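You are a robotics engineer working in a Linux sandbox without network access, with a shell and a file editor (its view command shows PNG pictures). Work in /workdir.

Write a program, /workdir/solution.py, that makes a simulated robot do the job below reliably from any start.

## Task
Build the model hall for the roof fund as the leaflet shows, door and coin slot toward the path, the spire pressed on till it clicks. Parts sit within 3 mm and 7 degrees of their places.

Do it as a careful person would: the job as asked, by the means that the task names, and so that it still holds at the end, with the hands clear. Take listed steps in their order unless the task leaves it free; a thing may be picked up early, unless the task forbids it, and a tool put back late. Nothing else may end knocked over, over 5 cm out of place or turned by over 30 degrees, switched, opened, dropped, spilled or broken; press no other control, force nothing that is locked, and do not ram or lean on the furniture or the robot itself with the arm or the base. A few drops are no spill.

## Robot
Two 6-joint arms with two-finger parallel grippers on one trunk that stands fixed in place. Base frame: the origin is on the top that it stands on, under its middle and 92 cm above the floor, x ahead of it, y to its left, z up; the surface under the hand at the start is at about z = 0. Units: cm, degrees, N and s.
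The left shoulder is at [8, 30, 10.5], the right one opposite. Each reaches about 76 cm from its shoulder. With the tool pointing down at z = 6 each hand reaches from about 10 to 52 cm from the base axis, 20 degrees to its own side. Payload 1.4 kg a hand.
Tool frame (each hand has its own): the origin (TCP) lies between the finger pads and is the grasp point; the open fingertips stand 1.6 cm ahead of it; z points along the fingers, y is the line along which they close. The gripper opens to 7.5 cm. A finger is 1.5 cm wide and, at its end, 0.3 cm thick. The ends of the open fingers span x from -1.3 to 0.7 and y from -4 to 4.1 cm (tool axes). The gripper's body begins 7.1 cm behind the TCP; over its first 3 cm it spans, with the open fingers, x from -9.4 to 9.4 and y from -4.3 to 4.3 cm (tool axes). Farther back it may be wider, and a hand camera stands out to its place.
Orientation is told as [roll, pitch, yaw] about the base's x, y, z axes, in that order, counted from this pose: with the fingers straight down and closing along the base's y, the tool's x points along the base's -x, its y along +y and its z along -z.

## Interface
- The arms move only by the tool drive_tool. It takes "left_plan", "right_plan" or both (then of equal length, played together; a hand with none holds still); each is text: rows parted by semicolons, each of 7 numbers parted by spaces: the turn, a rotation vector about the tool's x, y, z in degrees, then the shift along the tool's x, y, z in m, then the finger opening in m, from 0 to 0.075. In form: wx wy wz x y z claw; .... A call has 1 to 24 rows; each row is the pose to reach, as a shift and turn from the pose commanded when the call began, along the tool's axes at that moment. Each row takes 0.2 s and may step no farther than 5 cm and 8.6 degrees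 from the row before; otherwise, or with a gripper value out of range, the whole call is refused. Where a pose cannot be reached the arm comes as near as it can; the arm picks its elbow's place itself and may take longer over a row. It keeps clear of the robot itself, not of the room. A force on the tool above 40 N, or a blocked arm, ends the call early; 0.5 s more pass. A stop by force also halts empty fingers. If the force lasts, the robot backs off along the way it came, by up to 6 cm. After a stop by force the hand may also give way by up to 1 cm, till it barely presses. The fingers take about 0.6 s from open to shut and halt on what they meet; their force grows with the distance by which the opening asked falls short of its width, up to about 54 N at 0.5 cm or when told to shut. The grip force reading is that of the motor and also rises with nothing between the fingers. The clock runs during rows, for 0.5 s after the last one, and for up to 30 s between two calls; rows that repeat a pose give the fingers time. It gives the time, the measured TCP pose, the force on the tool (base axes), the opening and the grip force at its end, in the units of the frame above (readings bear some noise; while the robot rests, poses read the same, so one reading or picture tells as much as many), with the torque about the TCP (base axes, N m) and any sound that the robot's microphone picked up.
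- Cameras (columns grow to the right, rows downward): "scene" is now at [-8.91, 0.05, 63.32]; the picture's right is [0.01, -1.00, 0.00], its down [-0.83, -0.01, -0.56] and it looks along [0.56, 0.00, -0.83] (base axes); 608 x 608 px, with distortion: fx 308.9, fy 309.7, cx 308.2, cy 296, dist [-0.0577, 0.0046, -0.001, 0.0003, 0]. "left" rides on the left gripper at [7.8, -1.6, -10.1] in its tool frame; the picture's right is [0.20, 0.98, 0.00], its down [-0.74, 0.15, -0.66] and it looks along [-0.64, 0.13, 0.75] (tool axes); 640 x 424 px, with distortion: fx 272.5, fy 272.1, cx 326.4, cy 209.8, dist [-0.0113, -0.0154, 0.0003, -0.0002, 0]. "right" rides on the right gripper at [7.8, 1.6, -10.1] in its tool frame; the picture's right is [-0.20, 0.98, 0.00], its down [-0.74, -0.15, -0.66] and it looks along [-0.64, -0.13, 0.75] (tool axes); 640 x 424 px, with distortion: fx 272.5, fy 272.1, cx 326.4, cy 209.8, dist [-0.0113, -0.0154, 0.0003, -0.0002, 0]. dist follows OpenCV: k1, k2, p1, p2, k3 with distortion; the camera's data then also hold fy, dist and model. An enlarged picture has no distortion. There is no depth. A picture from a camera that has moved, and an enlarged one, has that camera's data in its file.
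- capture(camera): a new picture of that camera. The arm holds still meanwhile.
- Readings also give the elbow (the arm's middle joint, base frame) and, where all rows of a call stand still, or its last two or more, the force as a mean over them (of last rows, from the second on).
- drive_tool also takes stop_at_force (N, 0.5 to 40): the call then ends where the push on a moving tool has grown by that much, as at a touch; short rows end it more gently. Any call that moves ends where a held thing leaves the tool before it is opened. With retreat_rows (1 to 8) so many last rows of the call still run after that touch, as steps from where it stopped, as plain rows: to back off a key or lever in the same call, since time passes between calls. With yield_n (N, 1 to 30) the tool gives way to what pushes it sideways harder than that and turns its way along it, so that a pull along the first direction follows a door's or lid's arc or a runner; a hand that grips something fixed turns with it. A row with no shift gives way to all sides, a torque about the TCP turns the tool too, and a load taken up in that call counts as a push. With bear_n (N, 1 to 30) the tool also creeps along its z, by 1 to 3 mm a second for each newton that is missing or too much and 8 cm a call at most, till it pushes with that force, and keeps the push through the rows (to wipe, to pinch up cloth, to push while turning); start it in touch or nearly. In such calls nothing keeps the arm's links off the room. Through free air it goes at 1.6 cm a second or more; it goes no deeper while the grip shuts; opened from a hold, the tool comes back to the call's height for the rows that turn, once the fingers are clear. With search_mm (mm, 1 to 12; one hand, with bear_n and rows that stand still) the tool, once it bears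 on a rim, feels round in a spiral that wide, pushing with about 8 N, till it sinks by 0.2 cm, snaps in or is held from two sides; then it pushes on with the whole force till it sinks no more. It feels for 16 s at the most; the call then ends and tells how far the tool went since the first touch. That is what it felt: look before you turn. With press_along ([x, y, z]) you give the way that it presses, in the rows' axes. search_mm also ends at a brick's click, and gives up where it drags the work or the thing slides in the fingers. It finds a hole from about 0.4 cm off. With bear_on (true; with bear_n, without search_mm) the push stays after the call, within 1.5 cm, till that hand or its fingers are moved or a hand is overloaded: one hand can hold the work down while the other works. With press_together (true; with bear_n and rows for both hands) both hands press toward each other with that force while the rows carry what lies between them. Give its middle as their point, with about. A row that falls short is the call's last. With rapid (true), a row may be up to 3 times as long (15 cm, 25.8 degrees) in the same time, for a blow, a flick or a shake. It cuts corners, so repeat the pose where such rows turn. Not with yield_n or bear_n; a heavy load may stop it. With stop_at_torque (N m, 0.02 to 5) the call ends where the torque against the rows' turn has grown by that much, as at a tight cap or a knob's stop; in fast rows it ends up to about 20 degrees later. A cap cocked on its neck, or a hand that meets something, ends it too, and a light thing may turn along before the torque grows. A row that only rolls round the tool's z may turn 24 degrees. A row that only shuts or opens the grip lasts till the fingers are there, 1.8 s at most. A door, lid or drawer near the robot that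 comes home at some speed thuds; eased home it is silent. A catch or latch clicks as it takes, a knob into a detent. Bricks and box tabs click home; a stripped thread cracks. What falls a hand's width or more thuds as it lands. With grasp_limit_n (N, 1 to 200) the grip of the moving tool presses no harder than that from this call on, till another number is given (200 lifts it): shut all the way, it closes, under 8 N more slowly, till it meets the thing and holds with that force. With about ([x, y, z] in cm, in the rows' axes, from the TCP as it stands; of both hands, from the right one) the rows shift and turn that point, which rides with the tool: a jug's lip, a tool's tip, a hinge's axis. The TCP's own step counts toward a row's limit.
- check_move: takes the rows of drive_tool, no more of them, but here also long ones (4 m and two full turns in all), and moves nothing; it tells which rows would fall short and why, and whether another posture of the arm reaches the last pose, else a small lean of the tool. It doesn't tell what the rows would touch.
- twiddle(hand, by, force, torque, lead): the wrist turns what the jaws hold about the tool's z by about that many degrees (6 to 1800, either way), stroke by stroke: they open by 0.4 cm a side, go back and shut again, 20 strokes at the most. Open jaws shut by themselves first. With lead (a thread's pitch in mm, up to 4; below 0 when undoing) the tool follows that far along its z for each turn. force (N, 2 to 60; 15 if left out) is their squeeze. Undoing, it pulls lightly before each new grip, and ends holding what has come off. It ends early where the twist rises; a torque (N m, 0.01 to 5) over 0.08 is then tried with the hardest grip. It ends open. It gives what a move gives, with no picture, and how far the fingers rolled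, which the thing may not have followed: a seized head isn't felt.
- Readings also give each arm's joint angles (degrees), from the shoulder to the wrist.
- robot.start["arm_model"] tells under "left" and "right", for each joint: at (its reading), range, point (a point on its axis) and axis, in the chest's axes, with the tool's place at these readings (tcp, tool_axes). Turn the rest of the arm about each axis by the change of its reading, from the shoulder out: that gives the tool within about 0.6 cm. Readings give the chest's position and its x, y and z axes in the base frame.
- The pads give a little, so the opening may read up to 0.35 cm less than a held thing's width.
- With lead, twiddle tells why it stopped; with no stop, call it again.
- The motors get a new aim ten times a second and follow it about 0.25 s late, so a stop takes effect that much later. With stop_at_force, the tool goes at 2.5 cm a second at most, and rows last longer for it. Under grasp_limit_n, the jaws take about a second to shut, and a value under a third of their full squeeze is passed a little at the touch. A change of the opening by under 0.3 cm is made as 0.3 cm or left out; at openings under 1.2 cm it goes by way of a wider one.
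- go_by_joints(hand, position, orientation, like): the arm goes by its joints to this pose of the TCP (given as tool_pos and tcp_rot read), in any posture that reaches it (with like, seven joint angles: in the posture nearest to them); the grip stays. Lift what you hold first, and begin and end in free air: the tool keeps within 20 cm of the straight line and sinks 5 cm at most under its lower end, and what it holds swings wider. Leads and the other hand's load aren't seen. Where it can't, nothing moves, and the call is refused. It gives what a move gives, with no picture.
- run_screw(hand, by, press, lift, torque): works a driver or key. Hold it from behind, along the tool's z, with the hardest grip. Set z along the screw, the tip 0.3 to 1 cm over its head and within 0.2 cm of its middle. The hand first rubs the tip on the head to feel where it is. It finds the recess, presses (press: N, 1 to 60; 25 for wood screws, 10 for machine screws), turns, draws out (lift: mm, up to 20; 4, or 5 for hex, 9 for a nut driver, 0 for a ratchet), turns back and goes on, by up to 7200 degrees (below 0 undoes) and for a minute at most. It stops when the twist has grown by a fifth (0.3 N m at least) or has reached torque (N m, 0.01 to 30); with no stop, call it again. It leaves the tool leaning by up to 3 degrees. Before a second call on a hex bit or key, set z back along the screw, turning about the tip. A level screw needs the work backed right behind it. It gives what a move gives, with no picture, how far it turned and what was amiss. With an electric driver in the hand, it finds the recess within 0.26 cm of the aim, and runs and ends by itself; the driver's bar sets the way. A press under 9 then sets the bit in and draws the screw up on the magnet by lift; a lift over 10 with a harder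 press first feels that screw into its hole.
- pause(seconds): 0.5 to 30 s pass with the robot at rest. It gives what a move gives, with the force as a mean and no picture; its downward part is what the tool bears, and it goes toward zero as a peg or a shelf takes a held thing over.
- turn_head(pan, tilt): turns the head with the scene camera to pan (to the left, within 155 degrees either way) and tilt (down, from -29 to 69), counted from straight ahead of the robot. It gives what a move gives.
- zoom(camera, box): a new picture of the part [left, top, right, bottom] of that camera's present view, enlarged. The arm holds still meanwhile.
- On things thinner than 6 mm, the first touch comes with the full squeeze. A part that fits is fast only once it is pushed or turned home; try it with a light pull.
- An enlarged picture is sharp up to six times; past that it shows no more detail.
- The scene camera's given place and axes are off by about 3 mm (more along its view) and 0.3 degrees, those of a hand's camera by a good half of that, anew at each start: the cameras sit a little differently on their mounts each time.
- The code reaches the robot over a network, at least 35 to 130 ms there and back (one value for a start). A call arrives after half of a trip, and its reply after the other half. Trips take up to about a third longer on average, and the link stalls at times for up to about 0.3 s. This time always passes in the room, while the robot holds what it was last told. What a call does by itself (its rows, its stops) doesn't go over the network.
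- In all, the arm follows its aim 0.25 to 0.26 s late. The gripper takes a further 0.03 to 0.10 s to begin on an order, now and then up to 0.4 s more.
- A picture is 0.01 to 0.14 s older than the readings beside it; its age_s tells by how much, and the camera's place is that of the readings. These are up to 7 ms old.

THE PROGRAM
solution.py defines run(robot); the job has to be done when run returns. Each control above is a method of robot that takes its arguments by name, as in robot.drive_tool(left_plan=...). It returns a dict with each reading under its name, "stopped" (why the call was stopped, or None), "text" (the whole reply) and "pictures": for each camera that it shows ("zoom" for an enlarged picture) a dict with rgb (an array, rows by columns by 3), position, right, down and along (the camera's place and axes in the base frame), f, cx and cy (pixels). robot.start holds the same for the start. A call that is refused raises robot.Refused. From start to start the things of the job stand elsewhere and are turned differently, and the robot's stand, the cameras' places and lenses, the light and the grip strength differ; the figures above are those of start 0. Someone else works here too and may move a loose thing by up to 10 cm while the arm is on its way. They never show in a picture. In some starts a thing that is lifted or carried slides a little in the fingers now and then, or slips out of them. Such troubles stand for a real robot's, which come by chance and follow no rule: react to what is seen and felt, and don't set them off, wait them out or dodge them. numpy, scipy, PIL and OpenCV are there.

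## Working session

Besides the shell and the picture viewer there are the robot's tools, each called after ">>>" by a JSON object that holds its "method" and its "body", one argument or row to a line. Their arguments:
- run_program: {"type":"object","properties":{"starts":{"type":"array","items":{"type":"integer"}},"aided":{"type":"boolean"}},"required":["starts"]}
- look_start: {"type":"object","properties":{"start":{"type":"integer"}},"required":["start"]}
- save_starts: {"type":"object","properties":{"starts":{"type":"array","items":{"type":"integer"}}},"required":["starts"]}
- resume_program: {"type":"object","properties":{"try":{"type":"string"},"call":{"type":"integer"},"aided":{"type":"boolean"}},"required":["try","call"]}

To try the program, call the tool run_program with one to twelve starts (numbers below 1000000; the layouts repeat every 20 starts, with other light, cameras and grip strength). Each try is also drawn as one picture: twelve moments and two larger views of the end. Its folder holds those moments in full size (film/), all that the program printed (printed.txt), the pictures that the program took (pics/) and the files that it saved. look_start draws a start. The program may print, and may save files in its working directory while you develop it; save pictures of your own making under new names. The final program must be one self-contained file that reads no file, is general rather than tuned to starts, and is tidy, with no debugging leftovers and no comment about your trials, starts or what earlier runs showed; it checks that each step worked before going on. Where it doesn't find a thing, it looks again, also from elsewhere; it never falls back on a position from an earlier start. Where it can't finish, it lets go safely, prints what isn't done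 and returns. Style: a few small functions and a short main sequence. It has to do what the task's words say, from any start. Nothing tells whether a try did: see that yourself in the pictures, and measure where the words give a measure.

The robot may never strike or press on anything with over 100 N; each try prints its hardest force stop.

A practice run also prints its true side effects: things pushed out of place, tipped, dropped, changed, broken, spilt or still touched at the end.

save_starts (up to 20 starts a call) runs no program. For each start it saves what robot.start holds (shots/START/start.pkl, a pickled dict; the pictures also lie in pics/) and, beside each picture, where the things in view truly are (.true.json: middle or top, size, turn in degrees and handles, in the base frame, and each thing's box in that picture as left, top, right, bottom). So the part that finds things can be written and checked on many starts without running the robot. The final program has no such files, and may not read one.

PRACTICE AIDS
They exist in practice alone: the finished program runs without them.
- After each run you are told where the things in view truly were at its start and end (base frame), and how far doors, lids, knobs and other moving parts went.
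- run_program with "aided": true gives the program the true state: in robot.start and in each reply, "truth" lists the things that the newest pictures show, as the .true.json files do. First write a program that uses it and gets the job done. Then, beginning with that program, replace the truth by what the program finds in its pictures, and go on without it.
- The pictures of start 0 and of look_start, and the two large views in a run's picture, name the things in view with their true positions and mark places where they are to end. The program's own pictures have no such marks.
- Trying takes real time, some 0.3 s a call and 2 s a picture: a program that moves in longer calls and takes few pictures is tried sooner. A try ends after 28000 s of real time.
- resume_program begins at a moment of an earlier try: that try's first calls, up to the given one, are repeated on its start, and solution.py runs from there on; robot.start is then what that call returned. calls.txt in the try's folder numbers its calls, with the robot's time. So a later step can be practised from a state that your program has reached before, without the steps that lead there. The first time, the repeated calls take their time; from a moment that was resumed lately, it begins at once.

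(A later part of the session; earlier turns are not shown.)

```bash
cd /workdir; ls; wc -l src/*.py
```

```text
an1.py
an2.py
an4.py
an5.py
an6.py
an7.py
an8.py
an9.py
b2.py
b3.py
b4.py
bundle.py
dev.py
devlog.py
devrun.py
e1.py
e2.py
e3.py
ed.py
errs.pkl
errs14.pkl
exp2.py
exp3.py
exp4.py
exp5.py
exp6.py
exp7.py
fitk.py
kin.py
meas.py
mk.sh
mont.py
o1.txt
o2.txt
pics
poses.pkl
rect.py
rl.py
runs
shots
sm.py
solution.py
src
src_014
start0
t1.py
t2.py
t3.py
t4.py
t5.py
t6.py
tab.py
tfind.py
tplan.py
v.py
   61 src/a_base.py
   98 src/b_shape.py
  109 src/c_parts.py
  240 src/d_vision.py
  250 src/e_arm.py
  134 src/f_find.py
  262 src/g_site.py
   54 src/h_work.py
  202 src/i_place.py
  114 src/j_main.py
 1524 total
```

```bash
cd /workdir; cat src/a_base.py src/b_shape.py src/c_parts.py
```

```text
"""Builds the model hall: finds each part, aligns it by the hand camera, and sets it in."""
import itertools
import re

import cv2
import numpy as np
from scipy.spatial import ConvexHull, cKDTree
from scipy.spatial.transform import Rotation

DEG = np.pi / 180
inv = np.linalg.inv
norm = np.linalg.norm


class Trouble(Exception):
    """A step that did not work."""


class Stopped(Trouble):
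    """A move that the robot ended early."""


# ---------------------------------------------------------------- poses (4 x 4, cm)

def frame(place=(0, 0, 0), turn=np.eye(3)):
    pose = np.eye(4)
    pose[:3, :3], pose[:3, 3] = turn, place
    return pose


def rot(vector):
    return cv2.Rodrigues(np.array(vector, float))[0]


def upright(x, y, z, yaw=0.0):
    return frame((x, y, z), rot((0, 0, yaw * DEG)))


def raised(pose, height):
    return frame((0, 0, height)) @ pose


def apply(pose, points):
    return np.asarray(points, float) @ pose[:3, :3].T + pose[:3, 3]


def twist(step, centre):
    """The motion that turns by step[3:] about centre and shifts by step[:3]."""
    turn = rot(step[3:])
    return frame(centre - turn @ centre + step[:3], turn)


def offset(pose, goal):
    """Shift and rotation vector, in base axes, that lead from pose to goal."""
    turn = Rotation.from_matrix(goal[:3, :3] @ pose[:3, :3].T).as_rotvec()
    return np.concatenate([goal[:3, 3] - pose[:3, 3], turn])


def unit(vectors):
    return vectors / np.maximum(norm(vectors, axis=-1, keepdims=True), 1e-9)


# ---------------------------------------------------------------- shapes

def rect(x, y, along_x, along_y):
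    return [(x + i * along_x / 2, y + j * along_y / 2) for i, j in ((-1, -1), (1, -1), (1, 1), (-1, 1))]


def circle(x, y, radius, sides=20):
    return [(x + radius * np.cos(a), y + radius * np.sin(a)) for a in np.arange(sides) * 2 * np.pi / sides]


def level(outline, z):
    return [(x, y, z) for x, y in outline]


class Shape:
    """Edges to look for in pictures, and convex solids that hide things and stand in the way."""

    def __init__(self, sunk=0.0):
        self.edges, self.solids, self.cones, self.corners = [], [], [], []
        self.sunk = sunk

    @property
    def outline(self):
        return np.vstack(self.corners)

    def loop(self, points):
        self.edges += list(zip(points, points[1:] + points[:1]))
        return self

    def solid(self, points):
        self.solids.append(np.unique(ConvexHull(points).equations.round(5), axis=0))
        self.corners.append(np.array(points, float))
        return self

    def cage(self, one, other):
        self.edges += list(zip(one, other))
        return self.loop(one).loop(other)

    def block(self, one, other):
        return self.cage(one, other).solid(one + other)

    def box(self, outline, low, high):
        return self.block(level(outline, low), level(outline, high))

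    def peg(self, along_x, along_y, height, chamfer=0.1):
        """A box on the foot, with its lower edges cut."""
        tip, full = level(rect(0, 0, along_x - 2 * chamfer, along_y - 2 * chamfer), 0), rect(0, 0, along_x, along_y)
        return self.loop(tip).cage(level(full, chamfer), level(full, height)).solid(tip + level(full, chamfer) + level(full, height))

    def lathe(self, profile):
        """A round body from (radius, height) pairs."""
        for radius, z in profile:
            self.loop(level(circle(0, 0, radius * 1.004, 28), z))
        for (r0, z0), (r1, z1) in zip(profile, profile[1:]):
            self.cones.append((r0, z0, r1, z1))
            self.solid(level(circle(0, 0, r0, 14), z0) + level(circle(0, 0, r1, 14), z1))
        return self

    def lines(self, eye):
        """The edges, with the outlines that round bodies have when seen from eye."""
        lines = list(self.edges)
        for r0, z0, r1, z1 in self.cones:
            reach = (r0 + (r1 - r0) * (eye[2] - z0) / (z1 - z0)) / norm(eye[:2])
            for side in (-1, 1):
                a = np.arctan2(eye[1], eye[0]) + side * np.arccos(np.clip(reach, -1, 1))
                tall = abs(reach) < 1
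                lines.append([(r * np.cos(a), r * np.sin(a), z) for r, z in ((r0, z0), (r1, z1) if tall else (r0, z0))])
        return np.array(lines, float).reshape(-1, 2, 3)


class Thing:
    def __init__(self, kind, shape, pose):
        self.kind, self.shape, self.pose = kind, shape, pose
        self.held, self.strayed = False, False

    @property
    def outline(self):
        return apply(self.pose, self.shape.outline)


def hidden(points, eye, things):
    """Which points the things hide from the eye."""
    covered = np.zeros(len(points), bool)
    for thing in things:
        back = inv(thing.pose)
        start, end = apply(back, points), apply(back, eye)
        for planes in thing.shape.solids:
            here = start @ planes[:, :3].T + planes[:, 3] + 0.012
            there = planes[:, :3] @ end + planes[:, 3] + 0.012
            near = np.flatnonzero(~((here > 0) & (there > 0)).any(1))
            here = here[near]
            cross = here / np.where(here == there, 1e-9, here - there)
            enter = np.where(here > 0, cross, 0).max(1)
            leave = np.where(there > 0, cross, 1).min(1)
            covered[near[leave > enter]] = True
    return covered


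# ---------------------------------------------------------------- the kit (cm; z up from each part's foot)

HOUSE_X, POST_X, POST_Y = 2.5, 3.6, 5.5


def plate_shape(hole=1.15, px=3.6, py=5.5, hx=2.5, rx=-3.05, rw=2.45, rl=4.56, sx=-5.6, sy=6.6, sh=0.873, th=0.44, p0=-4.28, p1=-7.73, pw=3.22):
    shape = Shape(sunk=0.8).box(rect(0, 0, 15.6, 18.4), 0, 2)
    for x, y in rect(hx, 0, 2 * px, 2 * py):
        shape.loop(level(rect(x, y, hole, hole), 2))
    for outline in (rect(rx, 0, rw, rl), rect((p0 + p1) / 2, 0, p0 - p1, pw), rect(sx, -sy, sh, sh), circle(sx, sy, th)):
        shape.loop(level(outline, 2))
    return shape


def post_shape(a=0.893, g=0.307, d=0.396, peg=1.08, foot=1.4, top=8.0, c=0.12):
    outline = [(-a, -a), (-g, -a), (-g, -d), (g, -d), (g, -a), (a, -a), (a, -g), (d, -g), (d, g), (a, g), (a, a), (-a, a)]
    shape = Shape(sunk=foot + 0.1).cage(level(outline, foot), level(outline, top)).peg(peg, peg, foot, c)
    for x0, x1, y0, y1 in ((-a, -g, -a, a), (-a, a, g, a), (-a, d, -d, a), (g, a, -a, -g)):
        shape.solid(list(itertools.product((x0, x1), (y0, y1), (foot, top))))
    return shape


def wall_shape(length, windows, door=False, t=0.49, h=6.49, w0=2.38, w1=5.17, ww=1.81, wx=0.28, dw=2.8, d0=1.0, dh=5.04, dx=0.525, c=0.1, wy=3.0, dl=0.0):
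    shape = Shape(sunk=1.0).peg(t, length + dl, h, c)
    for x, y in itertools.product((-wx, wx), windows):
        shape.loop([(x, u, v) for u, v in rect(y * wy, (w0 + w1) / 2, ww, w1 - w0)])
    if door:
        shape.box(rect(-(dx + t / 2) / 2, 0, dx - t / 2, dw), d0, dh)
    return shape


def roof_shape(hw=5.6, hl=7.49, e0=0.8, e1=1.2, ridge=4.79, s=3.39, sh=1.67, top=6.39, cx=2.6, cy=-5.2, c=1.98, ch=1.08, ct=5.2,
               y0=-3.02, y1=-4.4, yl=4.42, px=6.52, py=9.0, pc=0.2):
    gable = [(-hw, e0), (hw, e0), (hw, e1), (0, ridge), (-hw, e1)]
    on_slope = lambda outline: [(x, y, ridge - abs(x) * (ridge - e1) / hw + 0.02) for x, y in outline]
    shape = Shape(sunk=0.5).block(*([(x, y, z) for x, z in gable] for y in (-hl, hl))).peg(px, py, e0, pc)
    for x, y, outer, inner, z in ((0, 0, s, sh, top), (cx, cy, c, ch, ct)):
        foot = rect(x, y, outer, outer)
        shape.box(foot, 2, z).loop(level(rect(x, y, inner, inner), z))
        shape.loop(on_slope([foot[0], (x, foot[0][1]), foot[1], foot[2], (x, foot[2][1]), foot[3]]))
    return shape.loop(on_slope(rect((y0 + y1) / 2, 0, y0 - y1, yl)))


def tower_shape(a=2.59, foot=1.0, top=3.8, peg=1.6, pin=0.4, tip=4.77, c=0.12, lw=1.41, l0=1.81, lp=0.4, lh=0.21):
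    shape = Shape(sunk=foot + 0.1).peg(peg, peg, foot, c).box(rect(0, 0, a, a), foot, top)
    for yaw, k in itertools.product((0, 90, 180, 270), range(4)):
        shape.loop(apply(upright(0, 0, 0, yaw), [(a / 2 + 0.02, y, z) for y, z in rect(0, l0 + k * lp, lw, lh)]).tolist())
    return shape.lathe([(pin, top), (pin, tip - 0.12), (pin - 0.12, tip)])


def chimney_shape(a=1.59, foot=1.0, top=3.6, peg=1.0, flue=0.92, c=0.12):
    shape = Shape(sunk=foot + 0.1).peg(peg, peg, foot, c).box(rect(0, 0, a, a), foot, top)
    return shape.loop(level(rect(0, 0, flue, flue), top))


def step_shape(w=2.2, l=4.4, low=1.05, top=1.6, x=-0.05, c=0.17):
    return Shape().peg(w, l, low, c).box(rect((x + w / 2) / 2, 0, w / 2 - x, l), low, top)


def sign_shape(t=0.77, l=4.0, low=3.1, top=5.3, stem=0.79, c=0.12):
    return Shape(sunk=1.6).peg(stem, stem, low, c).box(rect(0, 0, t, l), low, top)


def tree_shape(stem=0.4, low=3.3, r0=1.5, r1=1.52, mid=5.13, r2=0.3, top=7.16):
    return Shape(sunk=1.6).lathe([(stem - 0.1, 0), (stem, 0.1), (stem, low)]).lathe([(r0, low), (r1, mid), (r2, top)])


def spire_shape(r=1.6, low=1.0, r1=1.48, tip=0.17, top=4.0):
    return Shape().lathe([(r, 0), (r, low)]).lathe([(r1, low), (tip, top)])


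# a finger's sections: the place along the tool's z, its ends in x, and its thickness
FINGER = np.array([(-6.8, -9.3, 1.0, 2.4), (-4.7, -6.5, 0.9, 1.7), (-1.5, -3.5, 0.7, 0.8), (1.7, -0.5, 0.5, 0.25)])


def finger_shape(width, grow=0.0):
    shape = Shape()
    for side, k in itertools.product((-1, 1), range(len(FINGER) - 1)):
        shape.solid([(x, side * (width / 2 + y), z + grow) for z, far, near, thick in FINGER[k:k + 2]
                     for x in (far - grow, near + grow) for y in (-grow, thick + grow)])
    return shape.solid(list(itertools.product((-9.3, 1.8), (-5.5, 5.5), (-10, -6.8))))


class Kind:
    """period: the turn after which the part looks the same; grips: (the fingers' closing direction as a
    turn from the part's y, the width there, the middle of the pads)."""

    def __init__(self, shape, colour, period, grips, lean=0.3):
        self.shape, self.colour, self.period = shape, colour, period
        self.grips = [(turn + half, width, np.array(pad)) for turns, width, pad in grips for turn in turns for half in (0, 180)]
        self.standing = np.array([0.5, 0.5, 0.02, 0.3 * DEG, lean * DEG, 10 * DEG])


ROUND = range(0, 180, 30)
KINDS = {
    "plate": Kind(plate_shape(), "lawn", 360, []),
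    "roof": Kind(roof_shape(), "slate", 360, [([90], 3.4, (0, 0, 5.3)), ([0], 3.4, (0, 0, 6.1))]),
    "long wall": Kind(wall_shape(10.1, (-1, 0, 1), wy=2.85), "red", 180, [([90], 0.5, (0, 0, 5.4))], lean=2),
    "door wall": Kind(wall_shape(10.1, (-1, 1), True, wy=3.0), "red", 360, [([90], 0.8, (-0.14, 0, 5.0))], lean=3),
    "short wall": Kind(wall_shape(6.3, (0,)), "red", 180, [([90], 0.5, (0, 0, 5.4))], lean=2),
    "post": Kind(post_shape(), "white", 360, [([0, 90], 1.8, (0, 0, 5.6))]),
    "tower": Kind(tower_shape(), "white", 90, [([0, 90], 2.6, (0, 0, 2.8))]),
    "step": Kind(step_shape(), "grey", 360, [([0], 4.4, (-0.15, 0, 1.85)), ([90], 2.2, (0, 0, 1.45))]),
    "chimney": Kind(chimney_shape(), "orange", 90, [([0, 90], 1.6, (0, 0, 2.8))]),
    "spire": Kind(spire_shape(), "teal", 1, [(ROUND, 3.2, (0, 0, 1.3))]),
    "tree": Kind(tree_shape(), "leaf", 1, [(ROUND, 3.0, (0, 0, 4.5))]),
    "sign": Kind(sign_shape(), "yellow", 360, [([0], 4.0, (0, 0, 4.5)), ([90], 0.8, (0, 0, 4.5))]),
}
```

```bash
cd /workdir; cat src/d_vision.py src/e_arm.py
```

```text
# ---------------------------------------------------------------- fitting shapes to pictures

class View:
    """A picture without distortion, and the pose of its camera."""

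    def __init__(self, picture):
        self.f, self.centre = picture["f"], np.array([picture["cx"], picture["cy"]]) - 0.5
        self.rgb = np.ascontiguousarray(picture["rgb"], np.uint8)
        self.size = np.array(self.rgb.shape[1::-1])
        if picture.get("dist") is not None:
            matrix = lambda fy: np.array([[self.f, 0, self.centre[0]], [0, fy, self.centre[1]], [0, 0, 1]])
            maps = cv2.initUndistortRectifyMap(matrix(picture["fy"]), np.array(picture["dist"], float), None,
                                               matrix(self.f), tuple(map(int, self.size)), cv2.CV_32FC1)
            self.rgb = cv2.remap(self.rgb, *maps, cv2.INTER_CUBIC, borderMode=cv2.BORDER_REPLICATE)
        self.image = cv2.GaussianBlur(self.rgb.astype(np.float32), (0, 0), 0.8)
        self.image *= 130 / self.image.mean()
        axes = np.array([picture["right"], picture["down"], picture["along"]]).T
        self.pose = frame(picture["position"], Rotation.from_matrix(axes).as_matrix())

    def project(self, points):
        local = apply(inv(self.pose), points)
        return self.centre + self.f * local[..., :2] / np.maximum(local[..., 2:], 0.5)

    def shows(self, pixels, margin=3):
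        return ((pixels >= margin) & (pixels <= self.size - 1 - margin)).all(-1)

    def ray(self, pixel):
        return self.pose[:3, :3] @ np.r_[(np.asarray(pixel) - self.centre) / self.f, 1]


def read_pixels(image, pixels):
    flat = pixels.reshape(len(pixels), -1, 2).astype(np.float32)
    values = cv2.remap(image, flat[..., 0], flat[..., 1], cv2.INTER_LINEAR, borderMode=cv2.BORDER_REPLICATE)
    return values.reshape(pixels.shape[:-1] + image.shape[2:])


def edge_points(view, things, others, spacing=6):
    """Points on the edges of the things that the view should show, and the edges' directions."""
    eye, points, directions = view.pose[:3, 3], [], []
    for thing in things:
        lines = thing.shape.lines(apply(inv(thing.pose), eye))
        ends = view.project(apply(thing.pose, lines))
        share = np.minimum(norm(ends[:, 1] - ends[:, 0], axis=1), 900) / spacing
        counts = np.floor(share + np.arange(len(share)) * 0.618 % 1).astype(int)
        line = np.repeat(np.arange(len(lines)), counts)
        part = (np.arange(len(line)) - np.repeat(np.cumsum(counts) - counts, counts) + 0.5) / counts[line]
        run = lines[line, 1] - lines[line, 0]
        local = lines[line, 0] + run * part[:, None]
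        keep = view.shows(view.project(apply(thing.pose, local))) & (thing.held | (local[:, 2] >= thing.shape.sunk))
        points.append(apply(thing.pose, local[keep]))
        directions.append(unit(run[keep]) @ thing.pose[:3, :3].T)
    points, directions = np.vstack(points), np.vstack(directions)
    seen = ~hidden(points, eye, set(things) | set(others))
    return points[seen], directions[seen]


def image_normals(view, points, directions):
    pixels = view.project(points)
    tangents = unit(view.project(points + 0.02 * directions) - pixels)
    return pixels, tangents[:, ::-1] * (1, -1)


class Edges:
    """For each edge point, the colour steps that the picture has across it."""

    def __init__(self, view, things, others, reach):
        self.view = view
        self.points, directions = edge_points(view, things, others)
        self.pixels, self.normals = image_normals(view, self.points, directions)
        self.steps = self.strength = np.zeros((0, 2 * reach + 1))
        self.trust = np.ones(len(self.points))
        if not len(self.points):
            return
        across, along = np.arange(-reach - 2, reach + 3), np.array([-2.0, -1, 0, 1, 2])
        grid = (self.pixels[:, None, None] + across[:, None, None] * self.normals[:, None, None]
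                + along[:, None] * (self.normals[:, ::-1] * (1, -1))[:, None, None])
        profile = read_pixels(view.image, grid).mean(2)
        slope = norm(profile[:, 2:] - profile[:, :-2], axis=2) / 2
        before, peak, after = slope[:, :-2], slope[:, 1:-1], slope[:, 2:]
        self.steps = across[2:-2] + (after - before) / np.maximum(2 * (2 * peak - before - after), 1e-6)
        nearby = cv2.dilate(peak, np.ones((1, 9), np.uint8))
        is_step = (peak > before) & (peak >= after) & (peak > 0.35 * nearby)
        self.strength = is_step * np.clip((peak - 2) / 10, 0, 1)
        if reach <= 5:
            self.share_out()

    def share_out(self):
        """Leaves each step to the nearest of the edges that run side by side, and drops those that blur into one."""
        one, other = cKDTree(self.pixels).query_pairs(11, output_type="ndarray").T
        one, other = np.r_[one, other], np.r_[other, one]
        apart = self.pixels[other] - self.pixels[one]
        across = (apart * self.normals[one]).sum(1)
        beside = ((np.abs((self.normals[one] * self.normals[other]).sum(1)) > 0.95) & (np.abs(across) > 0.6)
                  & ((apart ** 2).sum(1) - across ** 2 < 16))
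        for side in (-1, 1):
            room, rivals = np.full(len(self.pixels), 99.0), beside & (across * side > 0)
            np.minimum.at(room, one[rivals], np.abs(across[rivals]))
            self.strength *= self.steps * side < room[:, None] / 2
            self.trust = self.trust * np.clip((room - 2) / 2, 0.05, 1)

    def errors(self, move, scale):
        """Each point's distance from its likeliest step after the move, and how much that counts."""
        moved = ((self.view.project(apply(move, self.points)) - self.pixels) * self.normals).sum(1)
        gaps = np.where(self.strength > 0, self.steps - moved[:, None], 0)
        weights = self.strength / (1 + (gaps / scale) ** 2) ** 2
        rows, best = np.arange(len(gaps)), weights.argmax(1)
        return gaps[rows, best], weights[rows, best]

    def jacobian(self, move, centre):
        points = apply(move, self.points)
        local = apply(inv(self.view.pose), points)
        slant = -(self.normals * local[:, :2]).sum(1) / local[:, 2]
        shift = self.view.f / local[:, 2:] * np.c_[self.normals, slant] @ self.view.pose[:3, :3].T
        return np.c_[shift, np.cross(points - centre, shift)]


def fit(views, things, others, about, spread, reaches=(8, 4, 2), moved=np.eye(4), expected=np.eye(4)):
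    """The rigid motion of the things that lays their edges on those of the pictures.

    spread is the doubt (cm, radians) about the expected motion, along the axes of the pose about or as a
    covariance; moved is a first guess. Returns the motion and the share of the edge points that were found."""
    axes = np.kron(np.eye(2), about[:3, :3])
    stiffness = axes @ inv(spread if np.ndim(spread) == 2 else np.diag(np.square(spread))) @ axes.T
    rest = [other for other in others if other not in things]
    found = 0.0
    for reach in reaches:
        copies = [copy_of(thing, moved @ thing.pose) for thing in things]
        edges, move = [Edges(view, copies, rest, reach + 1) for view in views], np.eye(4)
        for scale in np.geomspace(reach, max(reach / 3, 0.9), 5):
            pose = move @ moved @ about
            matrix, pull = stiffness.copy(), stiffness @ offset(pose, expected @ about)
            for one in edges:
                gaps, weights = one.errors(move, scale)
                rows = one.jacobian(move, pose[:3, 3])
                weighted = rows.T * weights * one.trust / (1.5 * scale) ** 2
                matrix += weighted @ rows
                pull += weighted @ gaps
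            move = twist(np.linalg.solve(matrix, pull), pose[:3, 3]) @ move
        moved = move @ moved
        found = (sum(one.trust[one.errors(move, 2.0)[1] > 0.25].sum() for one in edges)
                 / (sum(one.trust.sum() for one in edges) + 5))
    return moved, found


def certainty(view, things, others, centre):
    """How sharply the things' edges tell the camera's pose, as the inverse of a covariance."""
    edges = Edges(view, things, others, 3)
    rows = edges.jacobian(np.eye(4), centre)
    return rows.T * edges.errors(np.eye(4), 2.0)[1] * edges.trust @ rows / 12


def copy_of(thing, pose):
    copy = Thing(thing.kind, thing.shape, pose)
    copy.held = thing.held
    return copy


def edge_maps(view, blur):
    """For eight directions, how much the picture has an edge with that normal near each pixel."""
    dx, dy = (cv2.Sobel(view.image, cv2.CV_32F, *order, scale=1 / 8) for order in ((1, 0), (0, 1)))
    xx, yy, xy = (dx * dx).sum(2), (dy * dy).sum(2), (dx * dy).sum(2)
    strength = np.clip((np.sqrt(xx + yy) - 2.5) / 10, 0, 1) / (xx + yy + 1e-3)
    maps = [strength * ((xx - yy) * np.cos(a) + 2 * xy * np.sin(a)) for a in np.arange(8) * np.pi / 4]
    return np.array([cv2.GaussianBlur(np.maximum(m, -0.2).astype(np.float32), (0, 0), blur) for m in maps])


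def direction_bins(normals):
    return np.round(np.arctan2(normals[:, 1], normals[:, 0]) * 8 / np.pi).astype(int) % 8


def best_shift(view, maps, points, directions, reach, stride=2):
    """The shift in pixels that lays the edge points best on the edge maps, and its score."""
    pixels, normals = image_normals(view, points, directions)
    shifts = np.arange(-reach, reach + 1, stride)
    columns, rows = (np.clip(np.round(pixels[:, k, None]).astype(int) + shifts, 0, view.size[k] - 1) for k in (0, 1))
    score = maps[direction_bins(normals)[:, None, None], rows[:, :, None], columns[:, None, :]].mean(0)
    row, column = np.unravel_index(score.argmax(), score.shape)
    return np.array([shifts[column], shifts[row]]), score[row, column]


def camera_guesses(view, things, others, centre, doubt):
    """The likeliest motions of the things before the camera: the best of many random ones, bettered in ever smaller steps."""
    edges, random = Edges(view, things, others, 0), np.random.default_rng(0)
    chosen = random.permutation(len(edges.points))[:200]
    points, bins, rows = edges.points[chosen], direction_bins(edges.normals[chosen]), edges.jacobian(np.eye(4), centre)[chosen]
    steps, wander = np.zeros((1, 6)), np.trace(rows @ doubt @ rows.T) / len(rows)

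    def score(maps, trials):
        pixels = view.project(points + trials[:, None, :3] + np.cross(trials[:, None, 3:], points - centre))
        pixels = np.clip(np.round(pixels).astype(int), 0, view.size - 1)
        return maps[bins, pixels[..., 1], pixels[..., 0]].mean(1)

    many = int(np.clip(60 * wander, 1000, 40000))
    for blur, stray, count, keep in ((5, 999, many, many // 200 + 20), (4, 5, 50, 30), (2.5, 3, 60, 20), (2, 2, 100, 10), (1.5, 1, 100, 3)):
        scatter, maps = inv(inv(doubt) + rows.T @ rows / len(rows) / (stray / 2) ** 2), edge_maps(view, blur)
        trials = steps[:, None] + random.multivariate_normal(np.zeros(6), scatter, (len(steps), count))
        scores = np.concatenate([score(maps, some) for some in np.array_split(trials.reshape(-1, 6), count * len(steps) // 500)])
        if len(steps) > 1:
            scores = scores.reshape(-1, count)
            trials, scores = trials[np.arange(len(steps)), scores.argmax(1)], scores.max(1)
        steps = trials.reshape(-1, 6)[np.argsort(-scores)[:keep]]
    return [twist(step, centre) for step in steps]


def register(view, things, others, centre, doubt, guess=np.eye(4)):
    """The motion of known things that shows how the camera is off, and the share of their edges that were found.

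    doubt is the covariance of the camera's pose about centre."""
    def refine(start, reaches):
        riders = [copy_of(o, o.pose if o.held else start @ o.pose) for o in others if o not in things]
        motion, found = fit([view], things, riders, frame(centre), doubt, reaches, start)
        step = offset(frame(centre), motion @ frame(centre))
        return found - 0.003 * step @ inv(doubt) @ step, motion, found

    results = [refine(guess, (6, 4, 2))]
    if results[0][0] < 0.8 and len(edge_points(view, things, others)[0]) >= 25:
        results += [refine(start, (4, 3, 2)) for start in camera_guesses(view, things, others, centre, 2 * doubt)]
    return max(results, key=lambda result: result[0])[1:]


def slide_guesses(view, part, others, tool):
    """The likeliest ways in which a part may have slid and turned between the fingers, as motions."""
    points, directions = edge_points(view, [part], others, spacing=4)
    maps, guesses = edge_maps(view, 1.2), []
    shifts = np.array(list(itertools.product(np.arange(-1.5, 1.6, 0.12), [0], np.arange(-0.8, 2.5, 0.12)))) @ tool[:3, :3].T
    for angle in np.arange(-30, 31, 2.5) * DEG if len(points) else []:
        turn = twist(np.r_[0, 0, 0, tool[:3, 1] * angle], apply(tool, (0, 0, 1)))
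        normals = image_normals(view, apply(turn, points), directions @ turn[:3, :3].T)[1]
        pixels = np.clip(np.round(view.project(apply(turn, points) + shifts[:, None])).astype(int), 0, view.size - 1)
        scores = maps[direction_bins(normals), pixels[..., 1], pixels[..., 0]].mean(1)
        guesses.append((scores.max(), frame(shifts[scores.argmax()]) @ turn))
    return [motion for _, motion in sorted(guesses, key=lambda guess: -guess[0])[:4]]


def agreement(views, things, others):
    """How well the pictures show the things' edges where they should be, from 0 to 1."""
    edges = [Edges(view, things, others, 3) for view in views]
    return sum(one.errors(np.eye(4), 2.0)[1] @ one.trust for one in edges) / (sum(one.trust.sum() for one in edges) + 5)


# ---------------------------------------------------------------- the arms

DOWN = np.diag([-1.0, 1.0, -1.0])
JOINTS = [0, 1, 3, 4, 5, 6]
PLAY = np.array([0.5, 1.3, 1.1, 1.1, 0.7, 0.7]) * DEG  # how far friction lets each joint trail its command
SAG = np.array([0, 0.15, 0.2, 0, 0, 0]) * DEG
SHOULDER = np.eye(6)[1]  # the joint that alone lowers the hand almost straight down
WRIST = np.array([0, 0, 0, 1, 1, 1.0])
STIFFNESS = np.array([120, 120, 120, 40, 40, 40.0])  # N m a radian, at the most
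PARKED = np.radians([-25, -15, 85, 60, 90, 0])
# how far the joints' readings, the hand camera's mount and the head camera's idea of the room may be off
FAULTS = np.r_[np.array([1.5, 1.5, 1.5, 2.5, 2.5, 4]) * DEG, np.repeat([0.25, 0.6 * DEG, 0.5, 0.3 * DEG], 3)]
SLACK = np.diag(np.repeat([0.11, 0.35 * DEG], 3) ** 2)  # the part of the tool's pose that no calibration tells


def tool_turn(yaw, lean):
    """The tool's axes, turned by yaw and with the fingers leaning away from the camera."""
    return rot((0, 0, yaw * DEG)) @ rot((0, -lean * DEG, 0)) @ DOWN


class Arm:
    """One arm: its joints as commanded and as read, its calibration, and the error that the last look showed beyond that."""

    def __init__(self, robot, side):
        self.robot, self.side = robot, side
        model, chest = robot.start["arm_model"][side], np.array(robot.start["chest position"])
        self.home, self.limits = np.radians(model["at"])[JOINTS], np.radians(model["range"])[JOINTS]
        self.pivots, self.axes = np.array(model["point"])[JOINTS] + chest, unit(np.array(model["axis"])[JOINTS])
        self.home_pose = frame(model["tcp"] + chest, Rotation.from_matrix(np.transpose(model["tool_axes"])).as_matrix())
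        self.fault, self.covariance, self.sightings = np.zeros(18), np.diag(FAULTS ** 2), []
        self.tool_fault, self.room_fault = np.eye(4), np.eye(4)
        self.error, self.opening = np.zeros(6), 7.5
        self.part, self.hold, self.first_hold, self.other = None, None, None, None
        self.sag, self.clicked = SAG.copy(), False
        self.note(robot.start)
        self.command = self.joints.copy()
        self.mount = inv(self.reckon(self.joints)[0]) @ View(robot.start["pictures"][side]).pose

    def reckon(self, joints):
        """The tool's pose as the robot reckons it, and its Jacobian."""
        turn, shift, axes, pivots = np.eye(3), np.zeros(3), np.zeros((6, 3)), np.zeros((6, 3))
        for k, vector in enumerate(self.axes * (joints - self.home)[:, None]):
            axes[k], pivots[k] = turn @ self.axes[k], turn @ self.pivots[k] + shift
            turn = turn @ rot(vector)
            shift = pivots[k] - turn @ self.pivots[k]
        pose = frame(shift, turn) @ self.home_pose
        return pose, np.hstack([np.cross(axes, pose[:3, 3] - pivots), axes]).T

    def forward(self, joints):
        """The tool's pose by the calibration, and its Jacobian."""
        pose, jacobian = self.reckon(joints + self.fault[:6])
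        return self.room_fault @ pose @ self.tool_fault, jacobian

    def solve(self, goal, joints):
        """The joint angles for a tool pose, or None."""
        for _ in range(16):
            pose, jacobian = self.forward(joints)
            miss = offset(pose, goal)
            if np.abs(miss).max() < 1e-4:
                return joints
            step = np.linalg.lstsq(jacobian, miss, rcond=1e-6)[0]
            joints = joints + step * min(1, 0.5 / np.abs(step).max())
        return None

    def note(self, reply):
        """Takes in the readings; the finer pose reading sharpens those of the joints."""
        value = lambda name: reply[f"{self.side}_{name}"]
        joints = np.radians(value("joint angles"))[JOINTS]
        read = frame(value("tool_pos"), Rotation.from_euler("xyz", value("tcp_rot"), degrees=True).as_matrix() @ DOWN)
        pose, jacobian = self.reckon(joints)
        weights = np.repeat([1 / 0.008, 1 / (0.04 * DEG), 1 / (0.04 * DEG)], [3, 3, 6])
        rows, miss = np.r_[jacobian, np.eye(6)], np.r_[offset(pose, read), np.zeros(6)]
        self.joints = joints + np.linalg.lstsq(rows * weights[:, None], miss * weights, rcond=None)[0]
        self.width, self.force, self.reply = value("width"), np.array(value("contact_force")), reply
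        self.clicked |= bool(re.search(r"heard:.*(snap|click)", reply["text"]))

    @property
    def pose(self):
        return self.forward(self.joints + self.error)[0]

    @property
    def load(self):
        """The pose of the held part."""
        return self.pose @ self.hold

    def sensitivity(self, joints):
        """The tool's pose, and how it changes with each number of the calibration."""
        pose, jacobian = self.forward(joints)
        room = np.eye(6)
        room[:3, 3:] = np.cross(np.eye(3), pose[:3, 3]).T
        return pose, np.hstack([jacobian, np.kron(np.eye(2), pose[:3, :3]), room])

    def doubt(self):
        """The covariance of the tool's pose before a look."""
        rows = self.sensitivity(self.joints)[1]
        return rows @ self.covariance @ rows.T + SLACK

    def learn(self, pose, sharpness):
        """Calibrates the arm anew with one more sighting of the tool's true pose."""
        self.sightings = [one for one in self.sightings if norm(one[0] - self.joints) > 0.2]
        self.sightings.append((self.joints, pose, sharpness @ inv(np.eye(6) + SLACK @ sharpness)))
        for _ in range(4):
            matrix, pull = np.diag(FAULTS ** -2), -self.fault / FAULTS ** 2
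            for joints, seen, weight in self.sightings:
                expected, rows = self.sensitivity(joints)
                miss = offset(expected, seen)
                weighted = rows.T @ weight / (1 + (len(self.sightings) > 5) * miss @ weight @ miss / 40)
                matrix, pull = matrix + weighted @ rows, pull + weighted @ miss
            self.covariance = inv(matrix)
            self.fault = self.fault + self.covariance @ pull
            self.tool_fault, self.room_fault = (twist(step, np.zeros(3)) for step in self.fault[6:].reshape(2, 6))
            if np.abs(self.covariance @ pull / FAULTS).max() < 0.3:
                break
        self.believe(pose)

    def believe(self, pose):
        joints = self.solve(pose, self.joints)
        self.error = np.zeros(6) if joints is None else joints - self.joints

    def margin(self, joints):
        return min((joints - self.limits[:, 0]).min(), (self.limits[:, 1] - joints).min()) / DEG

    def posture(self, goal):
        """The joint angles, elbow up, that bring the tool to the goal, or None."""
        x, y, _ = goal[:3, 3] - self.pivots[0]
        seed = np.radians([0, 20, 70, 60, 90, 0])
        seed[0] = np.arctan2(y, x) * self.axes[0, 2]
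        pose, jacobian = self.reckon(seed)
        turn = Rotation.from_matrix(goal[:3, :3] @ pose[:3, :3].T).as_rotvec()
        seed[5] = turn @ jacobian[3:, 5]
        joints = self.solve(goal, seed)
        return None if joints is None else (joints + np.pi) % (2 * np.pi) - np.pi

    def reach(self, goal):
        """The readings at which the tool truly is at the goal, near its present pose."""
        joints = self.solve(goal, self.joints + self.error)
        if joints is None or self.margin(joints - self.error) < -1:
            raise Trouble("a pose is out of reach")
        return joints - self.error

    def over(self, goal, height):
        """The pose from which the shoulder alone lowers the hand by that height to the goal."""
        joints = self.reach(goal) + self.error
        return self.forward(joints + SHOULDER * height / self.forward(joints)[1][2, 1])[0]

    def trim(self, goal):
        """The readings that bring the held part nearest to the goal by the shoulder and the wrist alone."""
        joints, free = self.joints.copy(), np.flatnonzero(SHOULDER + WRIST)
        weights = 1 / np.array([0.01, 0.01, 0.01, DEG, DEG, 0.2 * DEG])
        for _ in range(3):
            pose, rows = self.forward(joints + self.error)
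            held = pose @ self.hold
            rows[:3] += np.cross(rows[3:].T, held[:3, 3] - pose[:3, 3]).T
            joints[free] += np.linalg.lstsq(rows[:, free] * weights[:, None], offset(held, goal) * weights, rcond=None)[0]
        return joints

    def drive(self, path, opening=None, **options):
        """Commands a list of joint angles, with rows put in where a step is long."""
        self.opening = self.opening if opening is None else opening
        rows, last = [], self.command
        for joints in np.clip(path, self.limits[:, 0], self.limits[:, 1]):
            steps = np.array([self.reckon(one)[1] @ (joints - last) for one in np.linspace(last, joints, 5)])
            count = int(max(norm(steps[:, :3], axis=1).max() / 3.6, norm(steps[:, 3:], axis=1).max() / (7.6 * DEG),
                            np.abs(joints - last).max() / (7 * DEG))) + 1
            rows += list(np.linspace(last, joints, count + 1)[1:])
            last = joints
        for first in range(0, len(rows), 24):
            back, plan = inv(self.reckon(self.command)[0]), []
            for joints in rows[first:first + 24]:
                step = offset(np.eye(4), back @ self.reckon(joints)[0])
                plan.append(" ".join(f"{v:.6f}" for v in np.r_[step[3:] / DEG, step[:3] / 100, self.opening / 100]))
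                self.command = joints
            self.note(self.robot.drive_tool(**{f"{self.side}_plan": ";".join(plan)}, **options))
            LOG.append(("drive", self.side, np.array(rows[first:first + 24]), self.joints, self.width, self.force, self.reply["stopped"], self.reply["text"])) #dev
            if self.reply["stopped"]:
                self.other.note(self.reply)
                self.command, self.other.command = self.joints.copy(), self.other.joints.copy()
                raise Stopped(self.reply["stopped"])

    def anchor(self, joints):
        """Commands joint angles outright, so that the commanded pose is known exactly."""
        pose = self.reckon(joints)[0]
        angles = Rotation.from_matrix(pose[:3, :3] @ DOWN).as_euler("xyz", degrees=True)
        try:
            self.note(self.robot.go_by_joints(hand=self.side, position=pose[:3, 3].tolist(), orientation=angles.tolist(),
                                              like=np.insert(joints / DEG, 2, 0).tolist()))
            self.command = joints
        except self.robot.Refused:
            LOG.append(("trouble", "anchor refused")) #dev
            self.drive([joints])

    def glide(self, goal, pace=0.4, **options):
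        """Goes straight to a tool pose, pace cm a row, leading each joint by its play."""
        start, step = self.pose, offset(self.pose, goal)
        count = int(max(norm(step[:3]) / pace, norm(step[3:]) / (1.5 * DEG))) + 2
        path = np.array([self.reach(twist(step * share, start[:3, 3]) @ start) for share in np.linspace(0, 1, count)])
        lead = 0.85 * PLAY * np.clip(np.gradient(path, axis=0) * count / (0.15 * DEG), -1, 1)
        self.drive(list(path + lead - SAG) + [path[-1] + lead[-1] - SAG, path[-1] - SAG], **options)

    def settle(self, joints, which=1.0):
        """Brings the chosen joints to these angles by a dying shake that gets them past their friction."""
        middle = np.where(which, joints - self.sag, self.joints - SAG)
        shake = which * PLAY * (1, 1, -1, 1, 1, 1)
        swings = np.array([1.7, -1.4, 1.25, -1.12, 1.02, -0.93, 0.85, -0.77])
        self.drive([middle - swing * shake for swing in np.repeat(np.r_[swings, 0], 2)])
        self.sag += 0.5 * which * np.clip(self.joints - joints, -0.5 * DEG, 0.5 * DEG)

    def dip(self, drop):
        """Lowers or lifts the hand by the shoulder alone; the other joints stay stuck."""
        start, turn = self.joints[1], -drop / self.forward(self.joints)[1][2, 1]
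        rest, way = self.joints - np.where(WRIST, self.sag, SAG), np.sign(turn)
        turns = np.linspace(0, turn, int(abs(turn) / (0.25 * DEG)) + 2) + way * 0.9 * PLAY[1]
        self.drive([rest] + [rest + SHOULDER * one for one in np.r_[turns, turns[-1]]])
        for _ in range(3 * (drop < 0)):
            short = self.joints[1] - start - turn
            if short > 0.3 * DEG:
                self.drive([self.command - SHOULDER * min(short, DEG)] * 2)

    def push(self, force):
        """Presses straight down with about this force, with a tremor that lets the joints give way to a guiding edge."""
        wrench = np.r_[self.force + (0, 0, -force), self.reply[f"{self.side}_torque"]] * (0.01, 0.01, 0.01, 1, 1, 1)
        aim = self.command + self.reckon(self.joints)[1].T @ wrench / STIFFNESS
        tremor = 0.65 * PLAY * (-1) ** ((np.arange(9)[:, None] + np.arange(6)) // 2)
        self.drive(np.r_[np.linspace(self.command, aim, 4)[1:], aim + tremor, [aim] * 3])

    def relax(self):
        self.drive(np.linspace(self.command, self.joints - self.sag, 4)[1:])

    def grip(self, opening):
        self.drive([self.command] * 4, opening)

    def still_holds(self):
        """Whether the part is yet between the fingers; if not, it is given up."""
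        if self.part:
            self.grip(0)
            if self.width < 0.15:
                self.part.held, self.part.strayed, self.part = False, True, None
        return self.part is not None

    def rise(self, height):
        """Goes straight up as far as the arm reaches, and the rest of the way by the shoulder."""
        for share in (1, 0.6, 0.3, 0):
            goal = raised(self.pose, height * share)
            joints = self.solve(goal, self.joints + self.error)
            if joints is not None and self.margin(joints - self.error) > -1:
                self.glide(goal, pace=0.3)
                break
        if share < 1:
            self.dip(-height * (1 - share))
```

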